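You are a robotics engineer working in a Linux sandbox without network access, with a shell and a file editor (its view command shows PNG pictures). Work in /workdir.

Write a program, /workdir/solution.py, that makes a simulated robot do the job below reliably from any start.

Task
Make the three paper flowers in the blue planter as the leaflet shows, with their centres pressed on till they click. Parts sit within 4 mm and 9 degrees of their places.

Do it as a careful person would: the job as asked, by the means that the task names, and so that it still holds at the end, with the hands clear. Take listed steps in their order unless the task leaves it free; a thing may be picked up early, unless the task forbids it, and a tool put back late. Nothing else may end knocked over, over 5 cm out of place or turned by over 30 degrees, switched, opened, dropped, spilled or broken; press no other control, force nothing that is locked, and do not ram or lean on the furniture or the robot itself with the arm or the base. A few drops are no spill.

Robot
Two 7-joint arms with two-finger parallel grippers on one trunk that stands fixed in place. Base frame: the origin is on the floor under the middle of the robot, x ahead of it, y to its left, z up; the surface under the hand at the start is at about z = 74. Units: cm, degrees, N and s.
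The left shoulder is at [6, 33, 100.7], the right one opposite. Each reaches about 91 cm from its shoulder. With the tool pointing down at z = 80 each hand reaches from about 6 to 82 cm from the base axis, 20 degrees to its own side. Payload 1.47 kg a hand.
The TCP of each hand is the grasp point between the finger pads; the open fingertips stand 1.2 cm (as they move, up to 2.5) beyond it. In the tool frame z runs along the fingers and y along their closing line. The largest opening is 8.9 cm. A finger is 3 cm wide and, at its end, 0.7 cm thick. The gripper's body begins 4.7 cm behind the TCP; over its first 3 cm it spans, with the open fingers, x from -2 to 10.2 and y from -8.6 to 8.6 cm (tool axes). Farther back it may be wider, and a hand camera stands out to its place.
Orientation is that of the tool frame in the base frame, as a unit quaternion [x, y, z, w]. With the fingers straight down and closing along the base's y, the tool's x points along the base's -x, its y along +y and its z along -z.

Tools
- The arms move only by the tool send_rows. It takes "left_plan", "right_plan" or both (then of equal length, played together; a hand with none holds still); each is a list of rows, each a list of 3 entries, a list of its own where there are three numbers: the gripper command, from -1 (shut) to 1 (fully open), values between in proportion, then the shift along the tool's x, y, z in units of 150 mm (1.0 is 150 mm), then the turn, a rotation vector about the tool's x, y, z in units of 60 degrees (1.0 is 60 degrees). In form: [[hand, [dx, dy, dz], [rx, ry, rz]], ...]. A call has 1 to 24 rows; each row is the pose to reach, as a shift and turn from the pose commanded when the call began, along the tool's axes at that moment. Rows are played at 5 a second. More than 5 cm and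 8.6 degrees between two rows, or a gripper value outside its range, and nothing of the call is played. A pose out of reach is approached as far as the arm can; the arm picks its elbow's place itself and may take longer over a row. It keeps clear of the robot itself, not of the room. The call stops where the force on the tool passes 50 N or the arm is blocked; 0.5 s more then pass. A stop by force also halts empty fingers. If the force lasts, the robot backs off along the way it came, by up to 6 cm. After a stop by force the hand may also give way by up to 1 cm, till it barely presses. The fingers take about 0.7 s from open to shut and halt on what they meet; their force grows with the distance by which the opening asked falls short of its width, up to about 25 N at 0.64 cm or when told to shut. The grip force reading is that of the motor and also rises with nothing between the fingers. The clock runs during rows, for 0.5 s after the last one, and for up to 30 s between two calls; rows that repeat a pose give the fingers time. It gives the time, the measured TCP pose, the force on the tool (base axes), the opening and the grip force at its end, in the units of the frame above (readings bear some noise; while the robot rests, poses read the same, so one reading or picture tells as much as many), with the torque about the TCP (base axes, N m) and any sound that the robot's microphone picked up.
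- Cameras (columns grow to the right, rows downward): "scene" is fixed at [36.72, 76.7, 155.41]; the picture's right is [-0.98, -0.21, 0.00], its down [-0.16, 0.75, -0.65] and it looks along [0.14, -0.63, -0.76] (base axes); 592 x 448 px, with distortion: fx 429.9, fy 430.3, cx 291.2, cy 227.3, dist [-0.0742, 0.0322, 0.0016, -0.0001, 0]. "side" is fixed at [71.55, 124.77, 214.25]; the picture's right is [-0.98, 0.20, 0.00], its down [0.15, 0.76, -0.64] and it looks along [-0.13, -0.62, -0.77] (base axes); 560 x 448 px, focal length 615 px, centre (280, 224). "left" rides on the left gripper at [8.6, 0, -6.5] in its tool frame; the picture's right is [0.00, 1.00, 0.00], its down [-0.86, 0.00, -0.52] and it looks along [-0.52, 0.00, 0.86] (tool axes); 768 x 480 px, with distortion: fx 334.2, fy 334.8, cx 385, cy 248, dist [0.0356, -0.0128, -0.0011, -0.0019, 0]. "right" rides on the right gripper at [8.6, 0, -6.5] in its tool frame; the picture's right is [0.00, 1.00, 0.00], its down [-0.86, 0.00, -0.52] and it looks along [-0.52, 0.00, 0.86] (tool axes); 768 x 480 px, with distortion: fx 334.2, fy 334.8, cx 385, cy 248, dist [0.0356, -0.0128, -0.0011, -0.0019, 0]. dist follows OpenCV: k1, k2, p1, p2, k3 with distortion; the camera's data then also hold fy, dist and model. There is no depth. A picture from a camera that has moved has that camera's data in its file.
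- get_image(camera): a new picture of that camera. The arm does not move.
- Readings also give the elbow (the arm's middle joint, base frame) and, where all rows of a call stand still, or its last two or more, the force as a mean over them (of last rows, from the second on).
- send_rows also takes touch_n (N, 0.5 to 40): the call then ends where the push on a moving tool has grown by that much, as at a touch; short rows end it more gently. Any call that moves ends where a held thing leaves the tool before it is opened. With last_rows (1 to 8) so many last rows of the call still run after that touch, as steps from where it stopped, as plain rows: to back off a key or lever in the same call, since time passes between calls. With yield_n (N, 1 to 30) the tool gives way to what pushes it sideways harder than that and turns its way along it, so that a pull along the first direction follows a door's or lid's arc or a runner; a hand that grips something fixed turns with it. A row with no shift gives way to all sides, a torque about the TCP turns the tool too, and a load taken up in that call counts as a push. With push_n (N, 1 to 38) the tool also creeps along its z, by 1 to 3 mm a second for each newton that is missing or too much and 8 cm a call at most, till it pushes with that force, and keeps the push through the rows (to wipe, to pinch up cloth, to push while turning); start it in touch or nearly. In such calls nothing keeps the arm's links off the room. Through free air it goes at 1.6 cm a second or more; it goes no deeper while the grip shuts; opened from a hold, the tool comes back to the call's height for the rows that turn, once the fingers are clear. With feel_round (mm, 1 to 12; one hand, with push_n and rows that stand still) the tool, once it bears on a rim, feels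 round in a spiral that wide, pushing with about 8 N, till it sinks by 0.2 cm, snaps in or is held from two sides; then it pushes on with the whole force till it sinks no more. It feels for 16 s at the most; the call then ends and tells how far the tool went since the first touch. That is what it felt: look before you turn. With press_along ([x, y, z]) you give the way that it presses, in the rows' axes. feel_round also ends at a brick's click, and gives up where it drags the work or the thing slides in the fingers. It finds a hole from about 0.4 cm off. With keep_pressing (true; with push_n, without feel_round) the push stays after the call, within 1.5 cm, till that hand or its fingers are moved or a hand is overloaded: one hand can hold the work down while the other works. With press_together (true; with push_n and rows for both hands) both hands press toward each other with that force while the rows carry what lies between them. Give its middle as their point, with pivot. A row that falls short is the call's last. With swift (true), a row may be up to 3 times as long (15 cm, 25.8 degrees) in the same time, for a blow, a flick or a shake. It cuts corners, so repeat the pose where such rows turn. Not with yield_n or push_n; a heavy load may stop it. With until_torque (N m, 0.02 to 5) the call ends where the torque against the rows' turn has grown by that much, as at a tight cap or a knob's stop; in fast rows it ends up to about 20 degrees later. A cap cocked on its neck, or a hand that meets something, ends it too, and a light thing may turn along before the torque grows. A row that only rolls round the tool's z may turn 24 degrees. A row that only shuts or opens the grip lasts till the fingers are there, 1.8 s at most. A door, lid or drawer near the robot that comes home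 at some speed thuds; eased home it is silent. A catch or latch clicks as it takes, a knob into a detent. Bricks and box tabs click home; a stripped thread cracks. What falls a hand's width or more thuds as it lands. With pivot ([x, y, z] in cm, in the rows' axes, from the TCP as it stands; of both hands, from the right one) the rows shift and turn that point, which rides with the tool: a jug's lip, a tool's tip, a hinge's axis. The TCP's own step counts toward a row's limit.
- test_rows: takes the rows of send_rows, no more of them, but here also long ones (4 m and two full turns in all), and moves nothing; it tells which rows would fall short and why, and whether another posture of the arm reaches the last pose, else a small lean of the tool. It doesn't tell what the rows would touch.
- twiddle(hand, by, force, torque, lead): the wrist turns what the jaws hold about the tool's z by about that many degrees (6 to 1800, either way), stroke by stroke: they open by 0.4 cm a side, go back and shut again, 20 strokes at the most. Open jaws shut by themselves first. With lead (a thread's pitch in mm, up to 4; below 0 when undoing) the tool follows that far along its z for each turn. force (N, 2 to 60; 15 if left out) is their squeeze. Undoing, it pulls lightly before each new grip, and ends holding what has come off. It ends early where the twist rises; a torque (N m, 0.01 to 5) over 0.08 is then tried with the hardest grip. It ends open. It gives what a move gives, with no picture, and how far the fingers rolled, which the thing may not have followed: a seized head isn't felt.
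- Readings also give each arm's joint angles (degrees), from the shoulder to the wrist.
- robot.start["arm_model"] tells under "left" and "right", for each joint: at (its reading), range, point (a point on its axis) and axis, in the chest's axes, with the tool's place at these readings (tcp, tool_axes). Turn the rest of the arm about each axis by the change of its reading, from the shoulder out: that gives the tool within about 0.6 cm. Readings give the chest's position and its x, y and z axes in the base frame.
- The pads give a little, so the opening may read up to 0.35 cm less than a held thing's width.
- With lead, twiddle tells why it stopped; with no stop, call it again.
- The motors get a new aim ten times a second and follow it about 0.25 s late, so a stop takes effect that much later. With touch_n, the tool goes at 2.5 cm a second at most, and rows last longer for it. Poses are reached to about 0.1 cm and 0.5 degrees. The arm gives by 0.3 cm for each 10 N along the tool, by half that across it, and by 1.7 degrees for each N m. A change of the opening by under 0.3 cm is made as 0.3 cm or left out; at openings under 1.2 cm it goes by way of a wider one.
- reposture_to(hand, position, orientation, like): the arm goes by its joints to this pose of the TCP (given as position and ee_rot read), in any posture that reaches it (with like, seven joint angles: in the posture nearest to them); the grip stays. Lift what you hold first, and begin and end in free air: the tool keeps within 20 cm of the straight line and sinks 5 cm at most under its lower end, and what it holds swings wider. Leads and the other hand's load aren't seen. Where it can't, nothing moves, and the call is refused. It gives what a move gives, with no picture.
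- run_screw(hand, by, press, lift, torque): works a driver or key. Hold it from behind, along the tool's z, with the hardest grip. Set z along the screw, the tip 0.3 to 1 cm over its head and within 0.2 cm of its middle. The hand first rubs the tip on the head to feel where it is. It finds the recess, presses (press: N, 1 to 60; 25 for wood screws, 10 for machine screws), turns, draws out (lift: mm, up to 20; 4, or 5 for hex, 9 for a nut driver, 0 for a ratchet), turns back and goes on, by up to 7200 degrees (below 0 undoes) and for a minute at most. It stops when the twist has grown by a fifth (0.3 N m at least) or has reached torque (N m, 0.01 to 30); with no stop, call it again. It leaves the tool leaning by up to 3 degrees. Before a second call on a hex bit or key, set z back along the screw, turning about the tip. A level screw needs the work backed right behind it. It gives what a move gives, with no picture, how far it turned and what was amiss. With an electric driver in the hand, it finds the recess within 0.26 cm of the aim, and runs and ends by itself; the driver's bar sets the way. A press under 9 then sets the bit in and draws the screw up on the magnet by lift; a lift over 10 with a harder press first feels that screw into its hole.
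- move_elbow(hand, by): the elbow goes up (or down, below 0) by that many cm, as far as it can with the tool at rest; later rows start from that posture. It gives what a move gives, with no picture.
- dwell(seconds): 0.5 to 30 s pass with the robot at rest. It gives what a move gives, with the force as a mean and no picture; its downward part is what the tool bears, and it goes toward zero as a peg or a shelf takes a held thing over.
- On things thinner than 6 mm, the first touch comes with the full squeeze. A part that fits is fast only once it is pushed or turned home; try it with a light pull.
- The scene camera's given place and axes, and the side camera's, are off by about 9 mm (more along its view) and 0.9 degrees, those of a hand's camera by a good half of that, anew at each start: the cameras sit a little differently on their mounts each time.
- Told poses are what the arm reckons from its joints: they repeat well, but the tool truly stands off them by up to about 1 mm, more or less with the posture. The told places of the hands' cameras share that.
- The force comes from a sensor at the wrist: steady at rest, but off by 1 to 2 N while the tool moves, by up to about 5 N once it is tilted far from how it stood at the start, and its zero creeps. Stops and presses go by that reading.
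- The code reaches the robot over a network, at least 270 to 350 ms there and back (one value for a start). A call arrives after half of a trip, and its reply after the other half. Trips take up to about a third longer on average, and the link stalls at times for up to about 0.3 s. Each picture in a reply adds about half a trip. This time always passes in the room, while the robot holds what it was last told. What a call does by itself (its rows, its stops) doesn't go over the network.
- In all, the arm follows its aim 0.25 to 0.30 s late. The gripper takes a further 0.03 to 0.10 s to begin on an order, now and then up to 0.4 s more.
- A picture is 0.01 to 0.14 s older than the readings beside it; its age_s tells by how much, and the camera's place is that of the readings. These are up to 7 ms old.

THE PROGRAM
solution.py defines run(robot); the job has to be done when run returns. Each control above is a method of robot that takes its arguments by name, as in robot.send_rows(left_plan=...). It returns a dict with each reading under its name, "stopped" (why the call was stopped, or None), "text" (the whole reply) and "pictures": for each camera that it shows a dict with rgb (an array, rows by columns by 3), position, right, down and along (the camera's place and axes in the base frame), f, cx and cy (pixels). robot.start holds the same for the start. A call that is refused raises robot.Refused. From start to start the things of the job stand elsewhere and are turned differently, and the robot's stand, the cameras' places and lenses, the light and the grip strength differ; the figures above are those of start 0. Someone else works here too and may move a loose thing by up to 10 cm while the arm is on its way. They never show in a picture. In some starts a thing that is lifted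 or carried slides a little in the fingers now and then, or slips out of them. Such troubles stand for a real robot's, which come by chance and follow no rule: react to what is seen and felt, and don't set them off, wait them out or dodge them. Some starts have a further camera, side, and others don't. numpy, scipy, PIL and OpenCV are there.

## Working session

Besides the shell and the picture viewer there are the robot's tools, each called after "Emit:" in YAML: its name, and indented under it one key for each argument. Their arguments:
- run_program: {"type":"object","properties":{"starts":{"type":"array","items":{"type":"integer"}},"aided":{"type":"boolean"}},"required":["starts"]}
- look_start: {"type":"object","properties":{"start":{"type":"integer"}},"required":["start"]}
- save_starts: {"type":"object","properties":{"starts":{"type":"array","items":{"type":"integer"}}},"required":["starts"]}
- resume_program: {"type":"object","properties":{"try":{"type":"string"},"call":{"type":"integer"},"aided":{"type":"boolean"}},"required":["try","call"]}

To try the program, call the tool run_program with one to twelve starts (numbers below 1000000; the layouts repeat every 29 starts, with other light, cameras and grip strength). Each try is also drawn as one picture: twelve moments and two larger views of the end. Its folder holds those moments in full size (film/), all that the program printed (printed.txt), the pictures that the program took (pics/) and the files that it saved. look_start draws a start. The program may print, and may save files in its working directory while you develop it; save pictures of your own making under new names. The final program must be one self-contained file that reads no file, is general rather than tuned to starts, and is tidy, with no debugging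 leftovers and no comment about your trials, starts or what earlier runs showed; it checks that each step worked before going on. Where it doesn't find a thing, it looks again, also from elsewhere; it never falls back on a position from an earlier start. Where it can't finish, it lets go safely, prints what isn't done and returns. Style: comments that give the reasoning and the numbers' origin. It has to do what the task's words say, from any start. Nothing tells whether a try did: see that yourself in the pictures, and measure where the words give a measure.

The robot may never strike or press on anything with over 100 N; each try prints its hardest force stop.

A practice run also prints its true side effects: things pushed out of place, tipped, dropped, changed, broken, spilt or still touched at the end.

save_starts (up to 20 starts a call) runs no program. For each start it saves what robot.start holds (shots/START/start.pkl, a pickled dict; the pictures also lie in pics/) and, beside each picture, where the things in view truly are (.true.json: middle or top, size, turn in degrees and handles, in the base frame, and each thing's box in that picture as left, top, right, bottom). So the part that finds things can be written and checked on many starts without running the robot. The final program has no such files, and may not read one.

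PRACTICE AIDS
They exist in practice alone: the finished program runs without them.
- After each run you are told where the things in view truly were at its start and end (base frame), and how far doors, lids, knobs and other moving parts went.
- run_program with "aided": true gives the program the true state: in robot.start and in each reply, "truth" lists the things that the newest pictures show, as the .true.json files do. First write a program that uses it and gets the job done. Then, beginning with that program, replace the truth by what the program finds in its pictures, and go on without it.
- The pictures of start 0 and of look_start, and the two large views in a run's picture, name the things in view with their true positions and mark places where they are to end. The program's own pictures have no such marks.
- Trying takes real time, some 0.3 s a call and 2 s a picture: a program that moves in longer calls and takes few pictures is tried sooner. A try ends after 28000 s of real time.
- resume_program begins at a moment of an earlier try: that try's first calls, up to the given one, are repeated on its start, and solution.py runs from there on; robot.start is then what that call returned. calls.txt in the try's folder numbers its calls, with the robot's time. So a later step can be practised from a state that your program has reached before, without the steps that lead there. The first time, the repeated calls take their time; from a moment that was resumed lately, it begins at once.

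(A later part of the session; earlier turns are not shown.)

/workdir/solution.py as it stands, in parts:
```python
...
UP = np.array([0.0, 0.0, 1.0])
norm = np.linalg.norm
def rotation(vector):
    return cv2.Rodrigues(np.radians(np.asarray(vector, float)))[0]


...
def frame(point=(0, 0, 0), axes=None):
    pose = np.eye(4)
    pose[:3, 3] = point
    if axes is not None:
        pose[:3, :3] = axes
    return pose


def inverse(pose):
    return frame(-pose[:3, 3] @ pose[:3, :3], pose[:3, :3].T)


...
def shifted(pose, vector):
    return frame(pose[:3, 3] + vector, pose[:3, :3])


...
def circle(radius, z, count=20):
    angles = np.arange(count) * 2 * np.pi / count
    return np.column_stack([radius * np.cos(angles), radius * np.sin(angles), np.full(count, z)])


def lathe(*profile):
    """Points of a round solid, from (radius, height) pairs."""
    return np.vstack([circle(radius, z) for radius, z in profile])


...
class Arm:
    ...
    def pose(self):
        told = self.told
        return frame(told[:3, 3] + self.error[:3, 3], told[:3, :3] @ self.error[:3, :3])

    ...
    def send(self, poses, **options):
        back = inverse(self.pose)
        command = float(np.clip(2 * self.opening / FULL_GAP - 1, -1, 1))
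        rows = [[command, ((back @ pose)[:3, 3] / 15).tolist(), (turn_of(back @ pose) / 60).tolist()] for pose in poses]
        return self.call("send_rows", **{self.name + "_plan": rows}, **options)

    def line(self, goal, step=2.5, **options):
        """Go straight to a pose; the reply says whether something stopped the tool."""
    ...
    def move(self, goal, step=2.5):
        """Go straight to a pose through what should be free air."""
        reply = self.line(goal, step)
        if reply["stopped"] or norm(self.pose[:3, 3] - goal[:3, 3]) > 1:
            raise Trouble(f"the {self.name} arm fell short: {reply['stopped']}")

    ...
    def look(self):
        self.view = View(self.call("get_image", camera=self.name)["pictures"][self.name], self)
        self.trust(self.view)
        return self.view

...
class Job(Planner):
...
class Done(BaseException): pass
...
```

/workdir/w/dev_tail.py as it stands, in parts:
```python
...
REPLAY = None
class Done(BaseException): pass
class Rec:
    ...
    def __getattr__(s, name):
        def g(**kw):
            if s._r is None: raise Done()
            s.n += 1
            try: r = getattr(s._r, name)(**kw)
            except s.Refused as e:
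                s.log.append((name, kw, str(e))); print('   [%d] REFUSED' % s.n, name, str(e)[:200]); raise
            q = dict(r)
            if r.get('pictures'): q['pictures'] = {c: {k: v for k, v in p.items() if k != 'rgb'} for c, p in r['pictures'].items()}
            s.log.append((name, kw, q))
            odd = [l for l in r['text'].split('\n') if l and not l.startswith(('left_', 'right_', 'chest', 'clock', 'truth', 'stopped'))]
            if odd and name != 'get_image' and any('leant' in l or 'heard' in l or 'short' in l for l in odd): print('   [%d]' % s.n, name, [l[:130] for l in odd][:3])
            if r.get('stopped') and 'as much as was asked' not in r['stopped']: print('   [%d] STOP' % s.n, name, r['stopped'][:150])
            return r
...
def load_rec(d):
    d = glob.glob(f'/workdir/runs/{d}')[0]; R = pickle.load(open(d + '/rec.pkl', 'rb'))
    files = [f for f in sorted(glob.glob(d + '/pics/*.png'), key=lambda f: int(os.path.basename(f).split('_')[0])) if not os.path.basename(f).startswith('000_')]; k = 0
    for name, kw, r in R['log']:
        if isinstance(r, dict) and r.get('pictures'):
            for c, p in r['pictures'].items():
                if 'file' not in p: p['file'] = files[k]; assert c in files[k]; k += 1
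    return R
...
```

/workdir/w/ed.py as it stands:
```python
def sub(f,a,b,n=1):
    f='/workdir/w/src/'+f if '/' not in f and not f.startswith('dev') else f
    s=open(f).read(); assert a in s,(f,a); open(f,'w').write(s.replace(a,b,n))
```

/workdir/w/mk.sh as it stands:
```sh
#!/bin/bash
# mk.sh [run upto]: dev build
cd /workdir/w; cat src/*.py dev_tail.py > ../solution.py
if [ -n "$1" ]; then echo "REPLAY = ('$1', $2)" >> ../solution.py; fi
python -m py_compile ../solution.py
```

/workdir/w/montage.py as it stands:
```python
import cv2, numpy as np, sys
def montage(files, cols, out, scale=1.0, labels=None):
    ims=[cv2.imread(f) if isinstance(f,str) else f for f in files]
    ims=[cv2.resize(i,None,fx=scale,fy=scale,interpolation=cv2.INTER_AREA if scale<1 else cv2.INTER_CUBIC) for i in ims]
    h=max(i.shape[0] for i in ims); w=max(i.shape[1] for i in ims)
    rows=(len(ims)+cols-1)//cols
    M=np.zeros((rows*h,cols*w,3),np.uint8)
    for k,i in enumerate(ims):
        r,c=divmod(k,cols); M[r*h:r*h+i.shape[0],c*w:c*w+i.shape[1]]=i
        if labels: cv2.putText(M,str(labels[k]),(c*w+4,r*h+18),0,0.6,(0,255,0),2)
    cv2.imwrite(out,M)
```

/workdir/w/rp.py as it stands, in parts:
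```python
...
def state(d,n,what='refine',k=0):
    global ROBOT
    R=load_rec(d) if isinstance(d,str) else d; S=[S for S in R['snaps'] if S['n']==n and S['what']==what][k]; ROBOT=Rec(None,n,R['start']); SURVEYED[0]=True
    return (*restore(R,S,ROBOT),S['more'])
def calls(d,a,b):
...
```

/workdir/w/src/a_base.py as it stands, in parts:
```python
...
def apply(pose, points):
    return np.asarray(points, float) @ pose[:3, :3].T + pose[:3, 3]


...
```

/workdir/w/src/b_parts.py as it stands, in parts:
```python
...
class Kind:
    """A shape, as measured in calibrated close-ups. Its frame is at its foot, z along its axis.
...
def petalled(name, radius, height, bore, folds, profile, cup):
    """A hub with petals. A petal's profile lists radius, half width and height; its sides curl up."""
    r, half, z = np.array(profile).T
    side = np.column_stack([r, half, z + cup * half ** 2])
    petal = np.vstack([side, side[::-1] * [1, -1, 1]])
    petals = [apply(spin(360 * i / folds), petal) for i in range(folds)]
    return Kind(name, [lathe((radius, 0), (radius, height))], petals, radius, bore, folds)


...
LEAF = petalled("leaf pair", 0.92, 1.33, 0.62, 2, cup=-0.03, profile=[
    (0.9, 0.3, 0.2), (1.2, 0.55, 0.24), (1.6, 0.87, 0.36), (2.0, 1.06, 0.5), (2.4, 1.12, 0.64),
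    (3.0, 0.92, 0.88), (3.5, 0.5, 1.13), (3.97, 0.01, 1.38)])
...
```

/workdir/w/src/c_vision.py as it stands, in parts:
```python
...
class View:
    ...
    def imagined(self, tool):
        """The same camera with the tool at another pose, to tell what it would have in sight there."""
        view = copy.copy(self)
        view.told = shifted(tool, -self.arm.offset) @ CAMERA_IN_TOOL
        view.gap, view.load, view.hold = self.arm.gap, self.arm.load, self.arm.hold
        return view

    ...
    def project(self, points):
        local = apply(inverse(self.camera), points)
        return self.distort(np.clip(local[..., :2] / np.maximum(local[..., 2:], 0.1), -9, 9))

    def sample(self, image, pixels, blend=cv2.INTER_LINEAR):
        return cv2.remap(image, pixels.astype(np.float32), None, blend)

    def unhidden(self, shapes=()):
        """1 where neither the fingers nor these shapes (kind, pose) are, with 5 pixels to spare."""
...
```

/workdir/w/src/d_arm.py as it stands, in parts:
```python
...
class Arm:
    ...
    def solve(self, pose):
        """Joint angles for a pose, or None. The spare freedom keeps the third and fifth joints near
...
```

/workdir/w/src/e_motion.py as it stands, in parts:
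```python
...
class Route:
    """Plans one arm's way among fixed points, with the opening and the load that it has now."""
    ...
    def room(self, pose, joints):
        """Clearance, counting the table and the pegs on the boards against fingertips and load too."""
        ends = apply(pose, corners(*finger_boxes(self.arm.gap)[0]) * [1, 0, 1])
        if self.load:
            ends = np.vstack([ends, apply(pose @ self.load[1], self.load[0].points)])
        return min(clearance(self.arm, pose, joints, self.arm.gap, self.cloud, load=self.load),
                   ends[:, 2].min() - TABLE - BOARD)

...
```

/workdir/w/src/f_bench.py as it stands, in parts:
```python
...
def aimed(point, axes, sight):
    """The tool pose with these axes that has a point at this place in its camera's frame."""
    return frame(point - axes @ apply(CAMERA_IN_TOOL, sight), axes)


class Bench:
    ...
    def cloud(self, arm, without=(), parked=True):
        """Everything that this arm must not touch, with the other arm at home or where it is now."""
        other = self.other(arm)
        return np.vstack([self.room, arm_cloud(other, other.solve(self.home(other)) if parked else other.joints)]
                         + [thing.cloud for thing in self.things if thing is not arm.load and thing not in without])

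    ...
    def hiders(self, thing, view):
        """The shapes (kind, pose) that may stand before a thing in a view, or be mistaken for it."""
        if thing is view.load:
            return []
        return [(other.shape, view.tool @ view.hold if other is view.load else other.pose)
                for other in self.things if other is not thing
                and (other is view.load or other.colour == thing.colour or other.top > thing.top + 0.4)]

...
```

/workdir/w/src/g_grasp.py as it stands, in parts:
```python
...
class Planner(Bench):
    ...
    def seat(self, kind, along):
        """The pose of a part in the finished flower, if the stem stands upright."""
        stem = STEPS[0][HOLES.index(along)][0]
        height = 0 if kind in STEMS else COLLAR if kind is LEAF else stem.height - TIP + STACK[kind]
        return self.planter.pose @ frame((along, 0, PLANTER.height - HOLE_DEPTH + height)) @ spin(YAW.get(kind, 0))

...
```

```bash
cd /workdir/runs/018_start3; cut -c1-170 printed.txt | awk '/choose: green leaf/{p=1} p'
```

```text
[195] choose: green leaf pair [ 44. -35.] cost 11.6 right (30, -25, False)
[201] refine: 2v green leaf pair   [ 44.5  -35.03  74.34] y40 t17 mf 0.03 | err [-0.1  -0.09  0.  ] yaw 0 tilt 19
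[201] choose: green leaf pair [ 44. -35.] cost 11.6 right (30, -25, False)
[203] refine: 1v green leaf pair   [ 44.52 -35.04  74.32] y40 t18 mf 0.06 | err [-0.09 -0.1  -0.01] yaw 0 tilt 19
[207] take: gap 1.73 above plan 0.26 F [-0.6  0.2 -1.3]
[209] refine: 1v green leaf pair   [ 44.46 -35.02  77.45] y52 t18 mf 0.16 | err [-0.12 -0.02  0.12] yaw 0 tilt 17
[209] check_hold: waist [-1.09  0.02  2.27] lean -42.4 roll -0.1 gap 1.73
   [211] REFUSED reposture_to it found no way there; nothing moved
[222] refine: 2v green leaf pair   [34.98 -0.03 73.99] y-68 t1 mf 0.05 | err [-0.02 -0.15 -0.01] yaw 0 tilt 0
[222] lay_down: done
[222] choose: green leaf pair [35. -0.] cost 5.9 right (285, -38, True)
[227] refine: 2v green leaf pair   [34.97 -0.03 74.02] y-67 t2 mf 0.05 | err [-0.   -0.13  0.02] yaw 1 tilt 0
[227] choose: green leaf pair [35. -0.] cost 6.2 right (285, -38, True)
[229] refine: 1v green leaf pair   [35.   -0.01 74.02] y-67 t2 mf 0.08 | err [ 0.02 -0.11  0.02] yaw 1 tilt 0
[233] take: gap 1.77 above plan 0.07 F [-1.3 -1.5  1.5]
[235] refine: 1v green leaf pair   [35.02 -0.08 76.86] y-68 t1 mf 0.10 | err [-0.08 -0.07 -0.04] yaw 0 tilt 0
[235] check_hold: waist [-1.15 -0.01  2.27] lean -39.3 roll 0.2 gap 1.77
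[241] refine: 2v green short stem  [53.42 -4.35 75.36] y-9 t0 mf 0.00 | err [-0.04 -0.12  0.15] yaw 0 tilt 0
[241] find_way_in: entry [53.48 -4.3  88.8 ] less hole [0.   0.07] axis [0. 0. 1.]
[241] refine: 1v green leaf pair   [58.82 -2.9  88.63] y-55 t2 mf 0.11 | err [-0.08 -0.07  0.03] yaw -0 tilt 1
[241] check_hold: waist [-1.08 -0.01  2.22] lean -41.3 roll 0.3 gap 1.77
[246] refine: 1v green leaf pair   [53.5  -4.27 89.91] y-54 t0 mf 0.08 | err [-0.1  -0.07  0.01] yaw -0 tilt 3
[246] check_hold: waist [-1.05 -0.01  2.2 ] lean -41.6 roll 0.3 gap 1.77
[251] slide: gone 3.07/8.35 off [0. 0.] F [-1.6 -1.9  2.8]
[254] slide: gone 3.08/8.35 off [0.14 0.  ] F [-1.7 -1.8  2.3]
[257] slide: gone 3.10/8.35 off [-0.14  0.  ] F [-1.6 -1.8  2.5]
[260] slide: gone 3.09/8.35 off [0.07 0.12] F [-1.9 -1.9  2.7]
[263] slide: gone 3.14/8.35 off [-0.07 -0.12] F [-1.7 -1.6  2.5]
[266] slide: gone 3.11/8.35 off [-0.07  0.12] F [-1.6 -1.8  2.5]
[269] slide: gone 3.14/8.35 off [ 0.07 -0.12] F [-2.  -1.8  2.4]
[272] slide: gone 3.12/8.35 off [0.28 0.  ] F [-1.6 -1.8  2. ]
[275] slide: gone 3.13/8.35 off [0.23 0.16] F [-1.8 -1.7  2.6]
[278] slide: gone 3.11/8.35 off [0.09 0.27] F [-1.9 -1.7  2.3]
[281] slide: gone 3.12/8.35 off [-0.09  0.27] F [-1.7 -1.6  2.4]
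[284] slide: gone 3.13/8.35 off [-0.23  0.16] F [-1.6 -1.7  2.2]
[287] slide: gone 3.15/8.35 off [-0.28  0.  ] F [-1.6 -1.5  2.4]
[290] slide: gone 3.14/8.35 off [-0.23 -0.16] F [-1.7 -1.4  2.6]
[293] slide: gone 3.15/8.35 off [-0.09 -0.27] F [-1.5 -1.6  2. ]
[296] slide: gone 3.14/8.35 off [ 0.09 -0.27] F [-1.6 -1.7  2.3]
[299] slide: gone 3.14/8.35 off [ 0.23 -0.16] F [-1.9 -1.9  2.4]
Trying again: the green leaf pair did not go on.
[308] refine: 2v green short stem  [53.46 -4.32 75.26] y-8 t1 mf 0.00 | err [-0.08 -0.07  0.05] yaw 0 tilt 0
[308] find_way_in: entry [53.58 -4.22 88.8 ] less hole [0.1  0.14] axis [0.01 0.01 1.  ]
[308] refine: 1v green leaf pair   [ 49.97 -11.39  88.2 ] y-53 t1 mf 0.11 | err [-0.02 -0.1   0.09] yaw 0 tilt 1
[308] check_hold: waist [-1.01 -0.    2.12] lean -40.3 roll 0.2 gap 1.77
[313] refine: 1v green leaf pair   [53.59 -4.2  89.79] y-55 t1 mf 0.09 | err [-0.02 -0.08  0.07] yaw -1 tilt 1
[313] check_hold: waist [-1.03 -0.01  2.13] lean -41.2 roll -0.0 gap 1.77
[318] slide: gone 3.05/8.35 off [0. 0.] F [-1.5 -1.9  2.5]
[321] slide: gone 3.06/8.35 off [0.14 0.  ] F [-1.7 -1.9  2.2]
[324] slide: gone 3.06/8.35 off [-0.14  0.  ] F [-1.6 -1.9  2.3]
[327] slide: gone 3.05/8.35 off [0.07 0.12] F [-2.  -1.9  2.1]
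[330] slide: gone 3.05/8.35 off [-0.07 -0.12] F [-1.5 -1.9  2.4]
[333] slide: gone 3.05/8.35 off [-0.07  0.12] F [-1.6 -1.8  2. ]
[336] slide: gone 3.06/8.35 off [ 0.07 -0.12] F [-1.8 -1.8  2.2]
[339] slide: gone 3.08/8.35 off [0.28 0.  ] F [-1.5 -1.8  1.9]
[342] slide: gone 3.06/8.35 off [0.23 0.16] F [-1.7 -1.8  2. ]
[345] slide: gone 3.08/8.35 off [0.09 0.27] F [-1.6 -2.   2.4]
[348] slide: gone 3.08/8.35 off [-0.09  0.27] F [-1.6 -2.   2.1]
[351] slide: gone 3.08/8.35 off [-0.23  0.16] F [-1.9 -1.9  2.2]
[354] slide: gone 3.09/8.35 off [-0.28  0.  ] F [-1.5 -1.7  2.3]
[357] slide: gone 3.09/8.35 off [-0.23 -0.16] F [-1.4 -1.9  2.1]
[360] slide: gone 3.10/8.35 off [-0.09 -0.27] F [-1.7 -1.7  2. ]
[363] slide: gone 3.09/8.35 off [ 0.09 -0.27] F [-1.5 -1.7  2. ]
[366] slide: gone 3.08/8.35 off [ 0.23 -0.16] F [-1.8 -1.7  2. ]
Trying again: the green leaf pair did not go on.
[375] refine: 2v green short stem  [53.47 -4.27 75.32] y-7 t0 mf 0.00 | err [-0.07 -0.06  0.11] yaw 0 tilt 0
[375] find_way_in: entry [53.58 -4.25 88.8 ] less hole [0.09 0.12] axis [0.01 0.   1.  ]
[375] refine: 1v green leaf pair   [ 49.95 -11.16  88.02] y-46 t1 mf 0.14 | err [-0.05 -0.07 -0.01] yaw -1 tilt 2
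[375] check_hold: waist [-1.1  -0.    2.06] lean -40.1 roll 0.1 gap 1.73
[380] refine: 1v green leaf pair   [53.66 -4.19 89.82] y-55 t1 mf 0.13 | err [-0.04 -0.09  0.12] yaw -1 tilt 1
[380] check_hold: waist [-1.05 -0.02  2.01] lean -40.9 roll 0.0 gap 1.73
[385] slide: gone 2.89/8.35 off [0. 0.] F [-1.5 -1.7  2.3]
[388] slide: gone 2.91/8.35 off [0.14 0.  ] F [-1.6 -1.8  2.8]
[393] slide: gone 8.10/8.35 off [-0.14  0.  ] F [-1.5 -1.9  2.2]
Trying again: no place from which the right arm can look at the green leaf pair.
cut short
calls 395 cpu 38
```

```bash
cd /workdir/w; cat > x2.py <<'EOF'
def _ins(self, arm, start, axis, depth):
    gone = lambda: (start[:3, 3] - (arm.pose @ arm.hold)[:3, 3]) @ axis
    at = lambda off, d: shifted(start, np.r_[off, 0] - axis * d) @ inverse(arm.hold)
    arm.move(at((0, 0), 2.6), 0.3); arm.look()
    for dy in np.arange(-4, 5) * 0.05:
        s = ''
        for dx in np.arange(-4, 5) * 0.05:
            arm.move(at((dx, dy), 2.7), 0.3)
            arm.line(at((dx, dy), 3.6), 0.1, touch_n=2.0)
            p = (arm.pose @ arm.hold)[:3, 3] - start[:3, 3]
            s += '%5.2f,%5.2f:%s ' % (p[0], p[1], '%.2f' % gone() if gone() < 3.4 else 'PASS')
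            arm.move(at((dx, dy), 2.7), 0.3)
        print(s); print([(t['name'], t['centre'], t['tilt']) for t in arm.readings['truth'] if abs(t['centre'][1] + 4.2) < 1 and abs(t['centre'][0] - 53.5) < 1])
    arm.look()
    raise Done()
Job.insert = _ins
EOF
./mk.sh 018_start3 235; cat x2.py >> ../solution.py
```

```text
(no output)
```

Emit:
resume_program:
  try: "018_start3"
  call: 235
  aided: true

```text
start 3: the program ran to its end; ended at 856 s after 258 calls; force stops 0; side effects: flowers leaves0 is still touched; picture: runs/019_start3/film.png
truly, at the start (base frame, cm): flower planter middle [53.5, 4.5, 76.3], turned -90.0 degrees; short stem middle [49.9, 23.5, 81.6], turned 90.0 degrees; leaf pair middle [44.4, -35.0, 75.0], turned 40.0 degrees; large petal ring middle [45.8, 32.5, 75.5], turned 123.0 degrees; small petal ring middle [56.3, -20.0, 75.4], turned -40.0 degrees; tall stem middle [71.1, 23.5, 83.6], turned 90.0 degrees; leaf pair middle [51.5, -44.2, 74.7], turned -24.0 degrees; large petal ring middle [71.1, 34.5, 75.5], turned 90.0 degrees; small petal ring middle [45.8, -26.7, 75.4], turned -13.0 degrees; short stem middle [60.5, 23.5, 81.6], turned 90.0 degrees; leaf pair middle [56.3, -35.6, 75.5], turned 179.0 degrees; large petal ring middle [60.5, 34.5, 75.5], turned 90.0 degrees; small petal ring middle [68.1, -24.8, 75.5], turned 147.0 degrees; flower centre middle [61.0, -9.4, 74.8], turned -20.0 degrees; flower centre middle [60.5, -1.1, 74.8], turned 42.0 degrees; flower centre middle [69.9, 7.6, 74.8], turned -130.0 degrees
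truly, at the end (base frame, cm): flower planter middle [53.5, 4.6, 76.3], turned -90.0 degrees; short stem middle [53.6, -4.1, 82.0], turned 80.0 degrees; leaf pair middle [53.7, -4.1, 86.8], turned -42.0 degrees; large petal ring middle [45.8, 32.6, 75.5], turned 123.0 degrees; small petal ring middle [56.3, -20.0, 75.4], turned -40.0 degrees; tall stem middle [53.5, 4.6, 84.0], turned 58.0 degrees; leaf pair middle [51.5, -44.2, 74.7], turned -24.0 degrees; large petal ring middle [71.1, 34.5, 75.5], turned 90.0 degrees; small petal ring middle [45.8, -26.7, 75.4], turned -13.0 degrees; short stem middle [53.5, 13.4, 82.0], turned 99.0 degrees; large petal ring middle [60.5, 34.5, 75.5], turned 90.0 degrees; small petal ring middle [68.1, -24.8, 75.5], turned 147.0 degrees; flower centre middle [61.0, -9.4, 74.8], turned -20.0 degrees; flower centre middle [60.5, -1.1, 74.8], turned 42.0 degrees; flower centre middle [69.9, 7.6, 74.8], turned -130.0 degrees; leaf board middle [60.5, -25.0, 74.8], turned -90.0 degrees
 [0.   0.01 1.  ]
[241] refine: 1v green leaf pair   [58.79 -2.79 88.69] y-56 t3 mf 0.12 | err [-0.02 -0.06 -0.01] yaw -1 tilt 1
[241] check_hold: waist [-1.05 -0.01  2.25] lean -42.1 roll 0.4 gap 1.77
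[246] refine: 1v green leaf pair   [53.47 -4.28 89.87] y-54 t1 mf 0.07 | err [-0.12 -0.1   0.07] yaw -0 tilt 4
[246] check_hold: waist [-1.02 -0.01  2.21] lean -40.7 roll 0.2 gap 1.77
-0.19,-0.21:3.08 -0.17,-0.21:3.09 -0.12,-0.20:3.08 -0.02,-0.24:3.10 -0.03,-0.19:3.11  0.10,-0.24:3.10  0.11,-0.21:3.12  0.12,-0.21:3.10  0.16,-0.20:3.09 
[('short stem', [53.6, -4.2, 82.0], 0), ('leaf pair', [53.8, -4.4, 86.9], 2)]
-0.25,-0.17:3.09 -0.22,-0.22:3.10 -0.08,-0.16:3.12 -0.00,-0.18:3.13  0.06,-0.16:3.13  0.06,-0.16:3.15  0.10,-0.18:3.12  0.13,-0.12:3.11  0.21,-0.16:3.12 
[('short stem', [53.5, -4.2, 82.0], 0), ('leaf pair', [53.7, -4.4, 86.8], 3)]
-0.24,-0.07:3.08 -0.19,-0.11:3.15 -0.04,-0.12:3.15 -0.04,-0.10:3.14 -0.02,-0.12:3.12  0.11,-0.10:3.14  0.08,-0.13:PASS  0.13,-0.08:3.12  0.16,-0.10:3.12 
[('short stem', [53.5, -4.2, 82.0], 0), ('leaf pair', [53.7, -4.4, 86.8], 1)]
-0.20,-0.14:3.12 -0.12,-0.07:3.16 -0.11,-0.07:3.16 -0.08,-0.04:3.15  0.05,-0.08:3.12  0.05,-0.10:3.12  0.11,-0.08:3.13  0.09,-0.07:3.14  0.15,-0.10:3.15 
[('short stem', [53.6, -4.2, 82.0], 0), ('leaf pair', [53.7, -4.3, 86.8], 1)]
-0.11,-0.04:3.17 -0.14,-0.02:3.16 -0.12, 0.01:3.15 -0.02,-0.01:PASS  0.01,-0.02:PASS  0.07,-0.01:3.17  0.13,-0.01:3.14  0.16,-0.04:3.13  0.24, 0.02:3.13 
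[('short stem', [53.6, -4.2, 82.0], 0), ('leaf pair', [53.7, -4.3, 86.8], 2)]
-0.19,-0.02:3.16 -0.13, 0.03:3.16 -0.05,-0.00:3.20 -0.05, 0.07:PASS  0.08, 0.06:3.14  0.08, 0.05:3.12  0.12, 0.00:3.14  0.22, 0.03:3.16  0.22,-0.03:3.16 
[('short stem', [53.6, -4.2, 82.0], 0), ('leaf pair', [53.7, -4.2, 86.8], 1)]
-0.19, 0.07:3.19 -0.18, 0.10:3.18 -0.13, 0.04:3.19 -0.02, 0.11:PASS -0.04, 0.11:3.17  0.11, 0.11:3.16  0.12, 0.13:3.16  0.13, 0.11:3.17  0.25, 0.08:3.14 
[('short stem', [53.6, -4.2, 82.0], 0), ('leaf pair', [53.7, -4.2, 86.8], 2)]
-0.17, 0.20:3.17 -0.12, 0.11:3.16 -0.05, 0.12:3.18 -0.03, 0.17:3.16  0.01, 0.09:3.17  0.01, 0.12:PASS  0.11, 0.15:3.15  0.22, 0.11:3.16  0.22, 0.14:3.14 
[('short stem', [53.6, -4.2, 82.0], 0), ('leaf pair', [53.7, -4.1, 86.8], 1)]
-0.24, 0.26:3.17 -0.09, 0.23:3.15 -0.10, 0.16:3.16 -0.11, 0.24:3.16  0.01, 0.13:3.18  0.04, 0.22:3.17  0.15, 0.18:3.16  0.07, 0.17:3.17  0.17, 0.20:3.16 
[('short stem', [53.6, -4.1, 82.0], 0), ('leaf pair', [53.7, -4.1, 86.9], 2)]
cut short
calls 493 cpu 2
```

```bash
cd /workdir/w; cat > x2.py <<'EOF'
def _ins(self, arm, start, axis, depth):
    gone = lambda: (start[:3, 3] - (arm.pose @ arm.hold)[:3, 3]) @ axis
    at = lambda off, d, tilt=(0, 0, 0): frame(start[:3, 3] + np.r_[off, 0] - axis * d, rotation(tilt) @ start[:3, :3]) @ inverse(arm.hold)
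    T = lambda: [(t['centre'], t['tilt'], t['yaw']) for t in arm.readings['truth'] if abs(t['centre'][1] + 4.2) < 1 and abs(t['centre'][0] - 53.5) < 1]
    arm.move(at((0, 0), 2.6), 0.3); arm.look()
    OFF = circle(0.12, 0, 6)[:, :2] + [0, 0.03]
    print('tilt')
    for off in np.vstack([OFF, [(0, 0.03)]]):
        # low side towards the closing line's normal
        low = -arm.pose[:3, 2] * [1, 1, 0]; low /= -norm(low); about = np.cross(UP, low) * 10
        arm.move(at(off + 0.15 * low[:2], 2.6, about), 0.3)
        arm.line(at(off + 0.15 * low[:2], 3.6, about), 0.1, touch_n=1.5); g1 = gone()
        if g1 < 3.4:
            arm.move(at(off + 0.15 * low[:2], g1 - 0.04, about), 0.3)
            arm.move(at(off - 0.25 * low[:2], g1 - 0.04, about), 0.1)
            r = arm.line(at(off - 0.25 * low[:2], g1 + 0.25, about / 2), 0.06, touch_n=2.5); g2 = gone()
            if not r['stopped']: arm.line(at(off - 0.2 * low[:2], 4.2), 0.1, touch_n=2.5)
        else: g2 = 0
        print(off, '%.2f %.2f %.2f' % (g1, g2, gone()), T())
        arm.move(at(off, 2.6), 0.3)
    print('push')
    for off in OFF:
        arm.move(at(off, 2.6), 0.3); s = ''
        for f in (2, 4, 4):
            arm.line(at(off, 3.9), 0.1, touch_n=f); s += ' %.2f F%s' % (gone(), arm.force)
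            if gone() > 3.6: break
        print(off, s, T())
        arm.move(at(off, 2.6), 0.3)
    print('feel')
    for off in OFF[:4]:
        arm.move(at(off, 2.9), 0.3)
        r = arm.send([arm.pose] * 3, push_n=4, feel_round=4, press_along=(-axis @ arm.pose[:3, :3]).tolist())
        print(off, '%.2f' % gone(), T(), [l for l in r['text'].split('\n') if not l.startswith(('left', 'right_', 'chest', 'truth'))])
        arm.move(at(off, 2.6), 0.3)
    raise Done()
Job.insert = _ins
EOF
./mk.sh 018_start3 235; cat x2.py >> ../solution.py
```

```text
(no output)
```

Emit:
resume_program:
  try: "018_start3"
  call: 235
  aided: true

```text
start 3: the program ran to its end; ended at 721 s after 122 calls; force stops 0; side effects: flowers leaves1 is still touched; picture: runs/020_start3/film.png
truly, at the start (base frame, cm): flower planter middle [53.5, 4.5, 76.3], turned -90.0 degrees; short stem middle [49.9, 23.5, 81.6], turned 90.0 degrees; leaf pair middle [44.4, -35.0, 75.0], turned 40.0 degrees; large petal ring middle [45.8, 32.5, 75.5], turned 123.0 degrees; small petal ring middle [56.3, -20.0, 75.4], turned -40.0 degrees; tall stem middle [71.1, 23.5, 83.6], turned 90.0 degrees; leaf pair middle [51.5, -44.2, 74.7], turned -24.0 degrees; large petal ring middle [71.1, 34.5, 75.5], turned 90.0 degrees; small petal ring middle [45.8, -26.7, 75.4], turned -13.0 degrees; short stem middle [60.5, 23.5, 81.6], turned 90.0 degrees; leaf pair middle [56.3, -35.6, 75.5], turned 179.0 degrees; large petal ring middle [60.5, 34.5, 75.5], turned 90.0 degrees; small petal ring middle [68.1, -24.8, 75.5], turned 147.0 degrees; flower centre middle [61.0, -9.4, 74.8], turned -20.0 degrees; flower centre middle [60.5, -1.1, 74.8], turned 42.0 degrees; flower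 centre middle [69.9, 7.6, 74.8], turned -130.0 degrees
truly, at the end (base frame, cm): flower planter middle [53.5, 4.6, 76.3], turned -90.0 degrees; short stem middle [53.6, -4.1, 82.0], turned 99.0 degrees; leaf pair middle [45.7, -8.0, 74.7], turned -20.0 degrees; large petal ring middle [45.8, 32.6, 75.5], turned 123.0 degrees; small petal ring middle [56.3, -20.0, 75.4], turned -40.0 degrees; tall stem middle [53.5, 4.6, 84.0], turned 58.0 degrees; leaf pair middle [53.5, -4.2, 86.8], turned 126.0 degrees; large petal ring middle [71.1, 34.5, 75.5], turned 90.0 degrees; small petal ring middle [45.8, -26.7, 75.4], turned -13.0 degrees; short stem middle [53.5, 13.4, 82.0], turned 99.0 degrees; leaf pair middle [56.3, -35.6, 75.5], turned 179.0 degrees; large petal ring middle [60.5, 34.5, 75.5], turned 90.0 degrees; small petal ring middle [68.1, -24.8, 75.5], turned 147.0 degrees; flower centre middle [61.0, -9.4, 74.8], turned -20.0 degrees; flower centre middle [60.5, -1.1, 74.8], turned 42.0 degrees; flower centre middle [69.9, 7.6, 74.8], turned -130.0 degrees
53.7, -4.2, 85.5], 2, 126.0)]
[0.06 0.13]  3.02 F[-1.3 -2.   2.7] 3.05 F[-1.4 -2.   2.8] 3.06 F[-1.4 -1.9  3.5] [([53.6, -4.2, 82.0], 1, 80.0), ([53.7, -4.1, 86.3], 2, 126.0)]
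[-0.06  0.13]  3.05 F[-1.1 -1.9  2.2] 3.06 F[-1.3 -1.9  3.1] 3.18 F[-1.4 -1.9  1.6] [([53.5, -4.1, 82.0], 0, 80.0), ([53.5, -4.1, 86.2], 2, 126.0)]
[-0.12  0.03]  3.91 F[-1.2 -2.2  1.6] [([53.5, -4.1, 82.0], 0, 80.0), ([53.4, -4.1, 85.5], 2, 126.0)]
[-0.06 -0.07]  3.04 F[-1.6 -2.   1.9] 3.97 F[-1.6 -2.   1.5] [([53.5, -4.2, 82.0], 0, 80.0), ([53.4, -4.2, 85.5], 2, 126.0)]
[ 0.06 -0.07]  3.07 F[-1.4 -1.7  1.8] 3.07 F[-1.6 -1.9  2.7] 3.09 F[-1.5 -1.9  3.4] [([53.5, -4.1, 82.0], 0, 80.0), ([53.7, -4.3, 86.3], 2, 126.0)]
feel
   [347] STOP send_rows stopped in row 3 (right hand): it sank and bears again, or is held from two sides; the commanded pose is now the measured one
[0.12 0.03] 8.22 [([53.5, -4.1, 82.0], 2, 82.0), ([53.4, -4.0, 81.2], 1, 126.0)] ['clock: 658.4', "right joints allow a turn about the tool's z of: [300.0, -60.0]", 'the right tool went since the first touch: [-0.35, 0.14, -5.14]', 'stopped in row 3 (right hand): it sank and bears again, or is held from two sides; the commanded pose is now the measured one']
[0.06 0.13] 3.10 [([53.6, -4.2, 82.0], 1, 89.0), ([53.9, -4.1, 86.3], 1, 126.0)] ['clock: 682.0', "right joints allow a turn about the tool's z of: [290.0, -60.0]", 'the right tool went since the first touch: [0.15, -0.06, -0.03]']
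   [353] STOP send_rows stopped in row 3 (right hand): it sank and bears again, or is held from two sides; the commanded pose is now the measured one
[-0.06  0.13] 8.27 [([53.5, -4.3, 82.0], 1, 99.0), ([53.5, -4.3, 81.2], 1, 126.0)] ['clock: 701.4', "right joints allow a turn about the tool's z of: [300.0, -120.0]", 'the right tool went since the first touch: [-0.18, -0.34, -5.18]', 'stopped in row 3 (right hand): it sank and bears again, or is held from two sides; the commanded pose is now the measured one']
   [356] STOP send_rows stopped in row 3 (right hand): it sank and bears again, or is held from two sides; the commanded pose is now the measured one
[-0.12  0.03] 8.28 [([53.6, -4.1, 82.0], 1, 99.0), ([53.6, -4.2, 81.2], 1, 126.0)] ['clock: 716.1', "right joints allow a turn about the tool's z of: [300.0, -60.0]", 'the right tool went since the first touch: [0.03, 0.01, -5.17]', 'stopped in row 3 (right hand): it sank and bears again, or is held from two sides; the commanded pose is now the measured one']
cut short
calls 357 cpu 5
```

```bash
cd /workdir/runs/020_start3; cut -c1-190 printed.txt | head -40
```

```text
[241] refine: 2v green short stem  [53.44 -4.35 75.31] y-9 t0 mf 0.00 | err [-0.03 -0.1   0.1 ] yaw 0 tilt 0
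[241] find_way_in: entry [53.51 -4.26 88.8 ] less hole [0.02 0.1 ] axis [0.   0.01 1.  ]
Trying again: the green leaf pair slipped from the fingers.
[241] choose: green leaf pair [ 51. -44.] cost 6.4 right (135, -38, True)
[247] refine: 2v green leaf pair   [ 51.37 -44.21  74.  ] y156 t0 mf 0.05 | err [-0.12 -0.01 -0.  ] yaw 0 tilt 0
[247] choose: green leaf pair [ 51. -44.] cost 6.1 right (135, -38, True)
[249] refine: 1v green leaf pair   [ 51.38 -44.21  74.  ] y156 t0 mf 0.10 | err [-0.12 -0.02  0.  ] yaw 0 tilt 0
[253] take: gap 1.67 above plan 0.07 F [ 0.4  0.1 -0.7]
[255] refine: 1v green leaf pair   [ 51.39 -44.26  76.92] y156 t1 mf 0.15 | err [-0.1  -0.07  0.02] yaw 0 tilt 0
[255] check_hold: waist [-1.09  0.03  2.18] lean -39.5 roll -0.0 gap 1.67
   [257] REFUSED reposture_to it found no way there; nothing moved
[264] refine: 2v green short stem  [53.43 -4.34 75.29] y-10 t1 mf 0.00 | err [-0.02 -0.1   0.07] yaw 0 tilt 0
[264] find_way_in: entry [53.53 -4.27 88.8 ] less hole [0.05 0.1 ] axis [0.01 0.01 1.  ]
[264] refine: 1v green leaf pair   [59.23 -4.27 88.83] y-55 t1 mf 0.15 | err [-0.08 -0.06  0.13] yaw -0 tilt 1
[264] check_hold: waist [-1.03  0.    2.1 ] lean -40.0 roll -0.1 gap 1.67
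[269] refine: 1v green leaf pair   [53.49 -4.31 89.76] y-55 t1 mf 0.13 | err [-0.   -0.11  0.06] yaw -1 tilt 2
[269] check_hold: waist [-1.03 -0.    2.1 ] lean -40.0 roll -0.0 gap 1.67
tilt
[0.12 0.03] 3.01 2.99 2.99 [([53.5, -4.2, 82.0], 0, 79.0), ([53.7, -4.3, 86.4], 6, 126.0)]
[0.06 0.13] 3.07 3.25 4.24 [([53.6, -4.2, 82.0], 0, 80.0), ([53.7, -4.2, 85.2], 2, 126.0)]
[-0.06  0.13] 3.06 3.36 4.20 [([53.6, -4.2, 82.0], 0, 80.0), ([53.5, -4.3, 85.2], 2, 126.0)]
[-0.12  0.03] 3.02 2.96 2.96 [([53.6, -4.2, 82.0], 0, 80.0), ([53.5, -4.3, 86.4], 6, 126.0)]
[-0.06 -0.07] 3.07 3.29 4.21 [([53.5, -4.3, 82.0], 2, 80.0), ([53.5, -4.4, 85.2], 2, 126.0)]
[ 0.06 -0.07] 3.10 3.32 4.26 [([53.6, -4.3, 82.0], 2, 80.0), ([53.7, -4.4, 85.2], 2, 126.0)]
[0.   0.03] 3.08 3.34 4.20 [([53.5, -4.2, 82.0], 1, 80.0), ([53.5, -4.3, 85.2], 2, 126.0)]
push
[0.12 0.03]  3.02 F[-1.5 -1.8  1.9] 3.87 F[-1.4 -1.9  1.5] [([53.6, -4.2, 82.0], 1, 80.0), ([53.7, -4.2, 85.5], 2, 126.0)]
[0.06 0.13]  3.02 F[-1.3 -2.   2.7] 3.05 F[-1.4 -2.   2.8] 3.06 F[-1.4 -1.9  3.5] [([53.6, -4.2, 82.0], 1, 80.0), ([53.7, -4.1, 86.3], 2, 126.0)]
[-0.06  0.13]  3.05 F[-1.1 -1.9  2.2] 3.06 F[-1.3 -1.9  3.1] 3.18 F[-1.4 -1.9  1.6] [([53.5, -4.1, 82.0], 0, 80.0), ([53.5, -4.1, 86.2], 2, 126.0)]
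[-0.12  0.03]  3.91 F[-1.2 -2.2  1.6] [([53.5, -4.1, 82.0], 0, 80.0), ([53.4, -4.1, 85.5], 2, 126.0)]
[-0.06 -0.07]  3.04 F[-1.6 -2.   1.9] 3.97 F[-1.6 -2.   1.5] [([53.5, -4.2, 82.0], 0, 80.0), ([53.4, -4.2, 85.5], 2, 126.0)]
[ 0.06 -0.07]  3.07 F[-1.4 -1.7  1.8] 3.07 F[-1.6 -1.9  2.7] 3.09 F[-1.5 -1.9  3.4] [([53.5, -4.1, 82.0], 0, 80.0), ([53.7, -4.3, 86.3], 2, 126.0)]
feel
   [347] STOP send_rows stopped in row 3 (right hand): it sank and bears again, or is held from two sides; the commanded pose is now the measured one
[0.12 0.03] 8.22 [([53.5, -4.1, 82.0], 2, 82.0), ([53.4, -4.0, 81.2], 1, 126.0)] ['clock: 658.4', "right joints allow a turn about the tool's z of: [300.0, -60.0]", 'the right tool went sinc
[0.06 0.13] 3.10 [([53.6, -4.2, 82.0], 1, 89.0), ([53.9, -4.1, 86.3], 1, 126.0)] ['clock: 682.0', "right joints allow a turn about the tool's z of: [290.0, -60.0]", 'the right tool went sinc
   [353] STOP send_rows stopped in row 3 (right hand): it sank and bears again, or is held from two sides; the commanded pose is now the measured one
[-0.06  0.13] 8.27 [([53.5, -4.3, 82.0], 1, 99.0), ([53.5, -4.3, 81.2], 1, 126.0)] ['clock: 701.4', "right joints allow a turn about the tool's z of: [300.0, -120.0]", 'the right tool went s
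   [356] STOP send_rows stopped in row 3 (right hand): it sank and bears again, or is held from two sides; the commanded pose is now the measured one
[-0.12  0.03] 8.28 [([53.6, -4.1, 82.0], 1, 99.0), ([53.6, -4.2, 81.2], 1, 126.0)] ['clock: 716.1', "right joints allow a turn about the tool's z of: [300.0, -60.0]", 'the right tool went si
```

View /workdir/runs/020_start3/film.png

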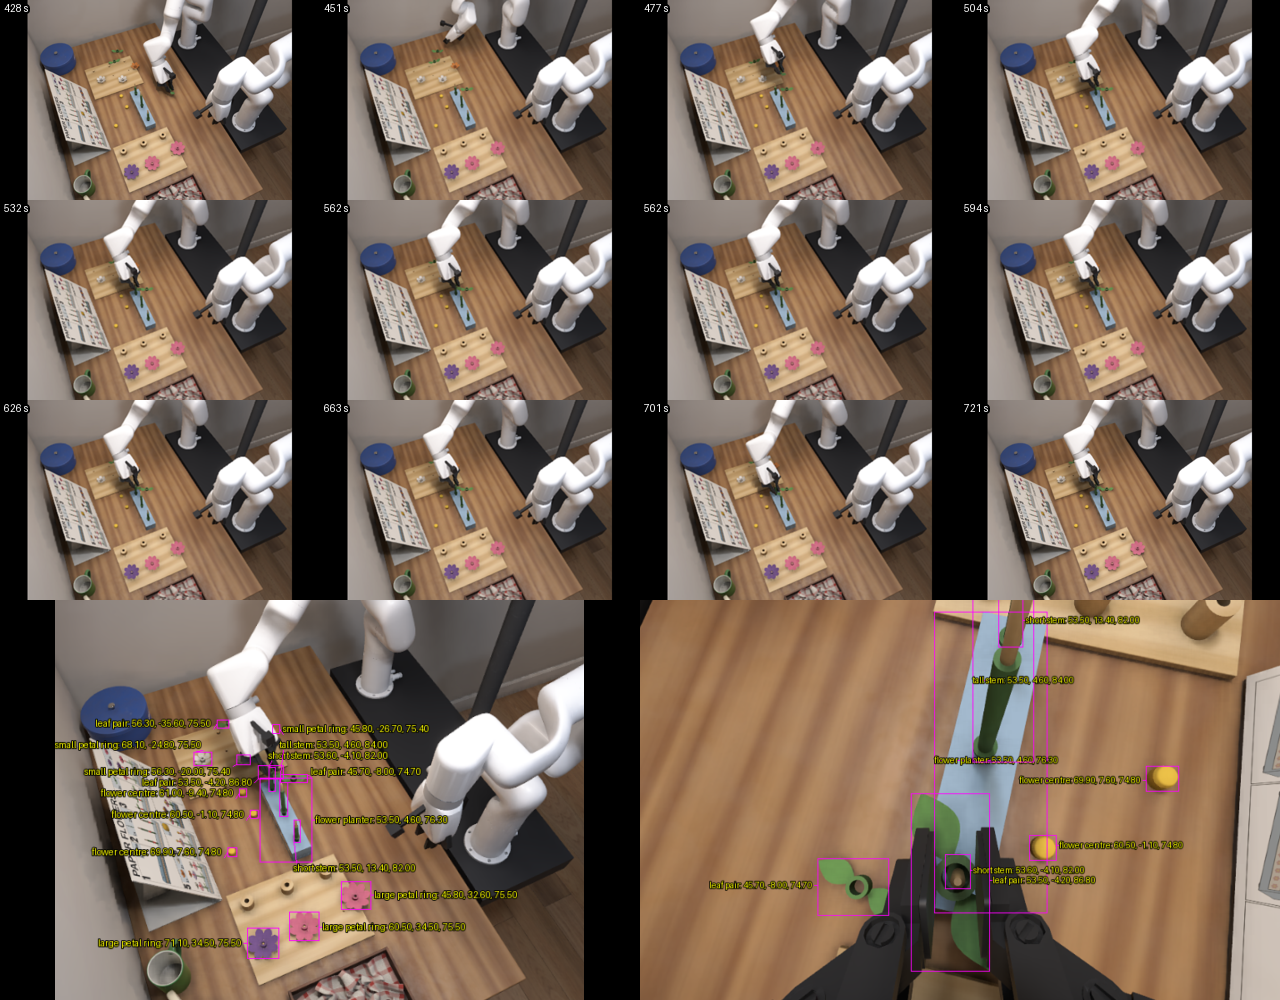

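```bash
cd /workdir/w; python -c "
exec(open('rp.py').read())
calls('020_start3',236,242); calls('020_start3',253,260)
R=load_rec('018_start3'); print([(S['n'],S['what']) for S in R['snaps']][-12:])
b,t,v,m=state(R,[S['n'] for S in R['snaps'] if S['what']=='mount'][-1],'mount'); arm=b.arms[0]
b.arms[0].readings.update(R['log'][-1][2]); print(arm.pose, arm.gap)
t.pose=b.seat(LEAF,m['along']); t.flower=m['along']; arm.load=None
route=Route(arm,b.cloud(arm)); marks=apply(t.pose,t.kind.marks); axes=arm.pose[:3,:3]
for distance in (17,24,33):
  for sight in circle(0.38*distance,distance,12):
    pose=aimed(marks.mean(0),axes,sight); view=arm.view.imagined(pose); j=arm.solve(pose)
    print(distance,sight,view.sample(view.unhidden(b.hiders(t,view)),view.project(marks)[None]).mean().round(2), None if j is None else round(route.room(pose,j),1))
"
```

```text
236 send_rows right 1 {} [49.9, -11.87, 91.36] J [24, 16, -16, 111, 43, 75, -130] F [-1.2, -1.8, 1.4] gap 1.16  
237 get_image 279_right.png
238 send_rows right 2 {} [49.99, -11.88, 94.4] J [24, 14, -16, 109, 41, 78, -127] F [-1.5, -1.5, 1.0] gap 1.16  
239 reposture_to right 0 {'like': [14.2, 32.6, 1.5, 76.5, 37.7, 82.8, -111.6]} [59.16, -3.25, 97.85] J [14, 33, 3, 76, 37, 82, -111] F [-1.6, -1.2, 1.1] gap 1.16  
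240 send_rows right 3 {} [59.01, -3.25, 91.89] J [14, 35, 3, 82, 38, 76, -116] F [-1.4, -1.3, 1.4] gap 1.16  
241 get_image 283_right.png
242 send_rows right 2 {} [59.04, -3.27, 91.85] J [13, 35, 3, 82, 38, 76, -116] F [-1.8, -1.8, 1.2] gap 2.49  
253 send_rows right 2 {} [51.03, -43.82, 77.1] J [-5, 16, -6, 139, -109, 20, 140] F [0.4, 0.1, -0.7] gap 1.67  
254 send_rows right 5 {} [51.07, -43.83, 80.05] J [-5, 10, -7, 141, -101, 19, 130] F [0.4, 0.0, -1.0] gap 1.67  
255 get_image 298_right.png
256 send_rows right 2 {} [51.1, -43.77, 83.04] J [-5, 4, -7, 143, -92, 19, 120] F [0.3, 0.2, -0.9] gap 1.67  
257 reposture_to right {'position': [48.4, -10.6, 91.3], 'orientation': [0.6, 0.7, 0.2, -0.3], 'like': [11.6, 7.1, 0.4, 123.4, 46.6, 60.9, -119.4]} REFUSED it found no way there; nothing moved
258 reposture_to right 0 {'like': [3.3, 5.8, -3.3, 133.2, -22.5, 40.1, 0.0]} [51.08, -36.78, 84.54] J [4, 6, -4, 133, -23, 40, 0] F [-0.3, -0.2, -0.7] gap 1.67  
259 reposture_to right 0 {'like': [11.6, 7.1, 0.4, 123.4, 46.6, 60.9, -119.4]} [48.44, -10.57, 91.37] J [16, 7, -4, 123, 48, 61, -120] F [-1.8, -1.7, 1.5] gap 1.67  
260 get_image 304_right.png
[(235, 'mount'), (241, 'refine'), (241, 'refine'), (246, 'refine'), (300, 'mount'), (308, 'refine'), (308, 'refine'), (313, 'refine'), (367, 'mount'), (375, 'refine'), (375, 'refine'), (380, 'refine')]
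[[-0.2   0.96 -0.18 53.53]
 [ 0.73  0.27  0.63 -4.78]
 [ 0.65 -0.   -0.76 94.92]
 [ 0.    0.    0.    1.  ]] 2.39
17 [ 6.46  0.   17.  ] 0.41 4.9
17 [ 5.59  3.23 17.  ] 0.32 2.7
17 [ 3.23  5.59 17.  ] 0.0 0.3
17 [ 0.    6.46 17.  ] 0.18 0.8
17 [-3.23  5.59 17.  ] 0.18 0.2
17 [-5.59  3.23 17.  ] 0.27 2.5
17 [-6.46  0.   17.  ] 0.32 4.4
17 [-5.59 -3.23 17.  ] 0.32 5.2
17 [-3.23 -5.59 17.  ] 0.32 5.9
17 [-0.   -6.46 17.  ] 0.32 6.5
17 [ 3.23 -5.59 17.  ] 0.32 6.2
17 [ 5.59 -3.23 17.  ] 0.41 6.3
24 [ 9.12  0.   24.  ] 0.36 9.1
24 [ 7.9   4.56 24.  ] 0.32 6.9
24 [ 4.56  7.9  24.  ] 0.0 4.9
24 [ 0.    9.12 24.  ] 0.36 3.5
24 [-4.56  7.9  24.  ] 0.0 4.5
24 [-7.9   4.56 24.  ] 0.23 6.6
24 [-9.12  0.   24.  ] 0.32 7.3
24 [-7.9  -4.56 24.  ] 0.27 8.4
24 [-4.56 -7.9  24.  ] 0.27 10.8
24 [-0.   -9.12 24.  ] 0.27 13.0
24 [ 4.56 -7.9  24.  ] 0.32 15.2
24 [ 7.9  -4.56 24.  ] 0.36 10.6
33 [12.54  0.   33.  ] 0.36 22.5
33 [10.86  6.27 33.  ] 0.36 26.2
33 [ 6.27 10.86 33.  ] 0.0 22.1
33 [ 0.   12.54 33.  ] 0.36 10.0
33 [-6.27 10.86 33.  ] 0.0 9.8
33 [-10.86   6.27  33.  ] 0.32 4.8
33 [-12.54   0.    33.  ] 0.32 4.2
33 [-10.86  -6.27  33.  ] 0.27 5.5
33 [ -6.27 -10.86  33.  ] 0.23 6.2
33 [ -0.   -12.54  33.  ] 0.27 9.7
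33 [  6.27 -10.86  33.  ] 0.32 15.0
33 [10.86 -6.27 33.  ] 0.36 18.1
```

```bash
cd /workdir/w; python - <<'EOF'
from ed import sub
sub('dev_tail.py',"s.log.append((name, kw, str(e))); print('   [%d] REFUSED' % s.n, name, str(e)[:200]); raise","s.n -= 1; print('   [%d] REFUSED' % s.n, name, str(e)[:200], np.round(kw.get('like', 0)), JOINTS(kw)); raise")
sub('dev_tail.py',"class Done(","JOINTS = lambda kw: next((np.round(r[kw.get('hand', 'left') + '_joint angles']) for n, k, r in ROBOT.log[::-1] if n != 'get_image'), '')\nclass Done(")
sub('b_parts.py','''    return Kind(name, [lathe((radius, 0), (radius, height))], petals, radius, bore, folds)''','''    kind = Kind(name, [lathe((radius, 0), (radius, height))], petals, radius, bore, folds)
    kind.marks = kind.cloud[norm(kind.cloud[:, :2], axis=1) > kind.span / 2]
    return kind''')
EOF
cat > x2.py <<'EOF'
def _ins(self, arm, start, axis, depth):
    gone = lambda: (start[:3, 3] - (arm.pose @ arm.hold)[:3, 3]) @ axis
    at = lambda off, d, tilt=(0, 0, 0): frame(start[:3, 3] + np.r_[off, 0] - axis * d, rotation(tilt) @ start[:3, :3]) @ inverse(arm.hold)
    T = lambda: [(t['centre'], t['tilt'], t['yaw']) for t in arm.readings['truth'] if abs(t['centre'][1] + 4.2) < 1 and abs(t['centre'][0] - 53.5) < 1]
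    arm.move(at((0, 0), 2.6), 0.3); arm.look()
    for f, step in ((3, 0.1), (8, 0.1), (3, 0.4), (8, 0.4), (13, 0.15)):
      for rad in (0.07, 0.13, 0.19):
        s = ''
        for off in circle(rad, 0, 6)[:, :2] + [0, 0.02]:
            arm.move(at(off, 2.6), 0.3)
            arm.line(at(off, 4.2), step, touch_n=f); s += ' %.2f' % gone() if gone() < 3.9 else ' PASS'
            arm.move(at(off, 2.6), 0.3)
        print(f, step, rad, s, arm.gap, T())
    raise Done()
Job.insert = _ins
EOF
./mk.sh 020_start3 255; cat x2.py >> ../solution.py; grep -n "^25[3-6] " ../runs/020_start3/calls.txt
```

```text
253:253 464.3 s send_rows
254:254 466.3 s send_rows
255:255 466.7 s get_image
256:256 469.3 s send_rows
```

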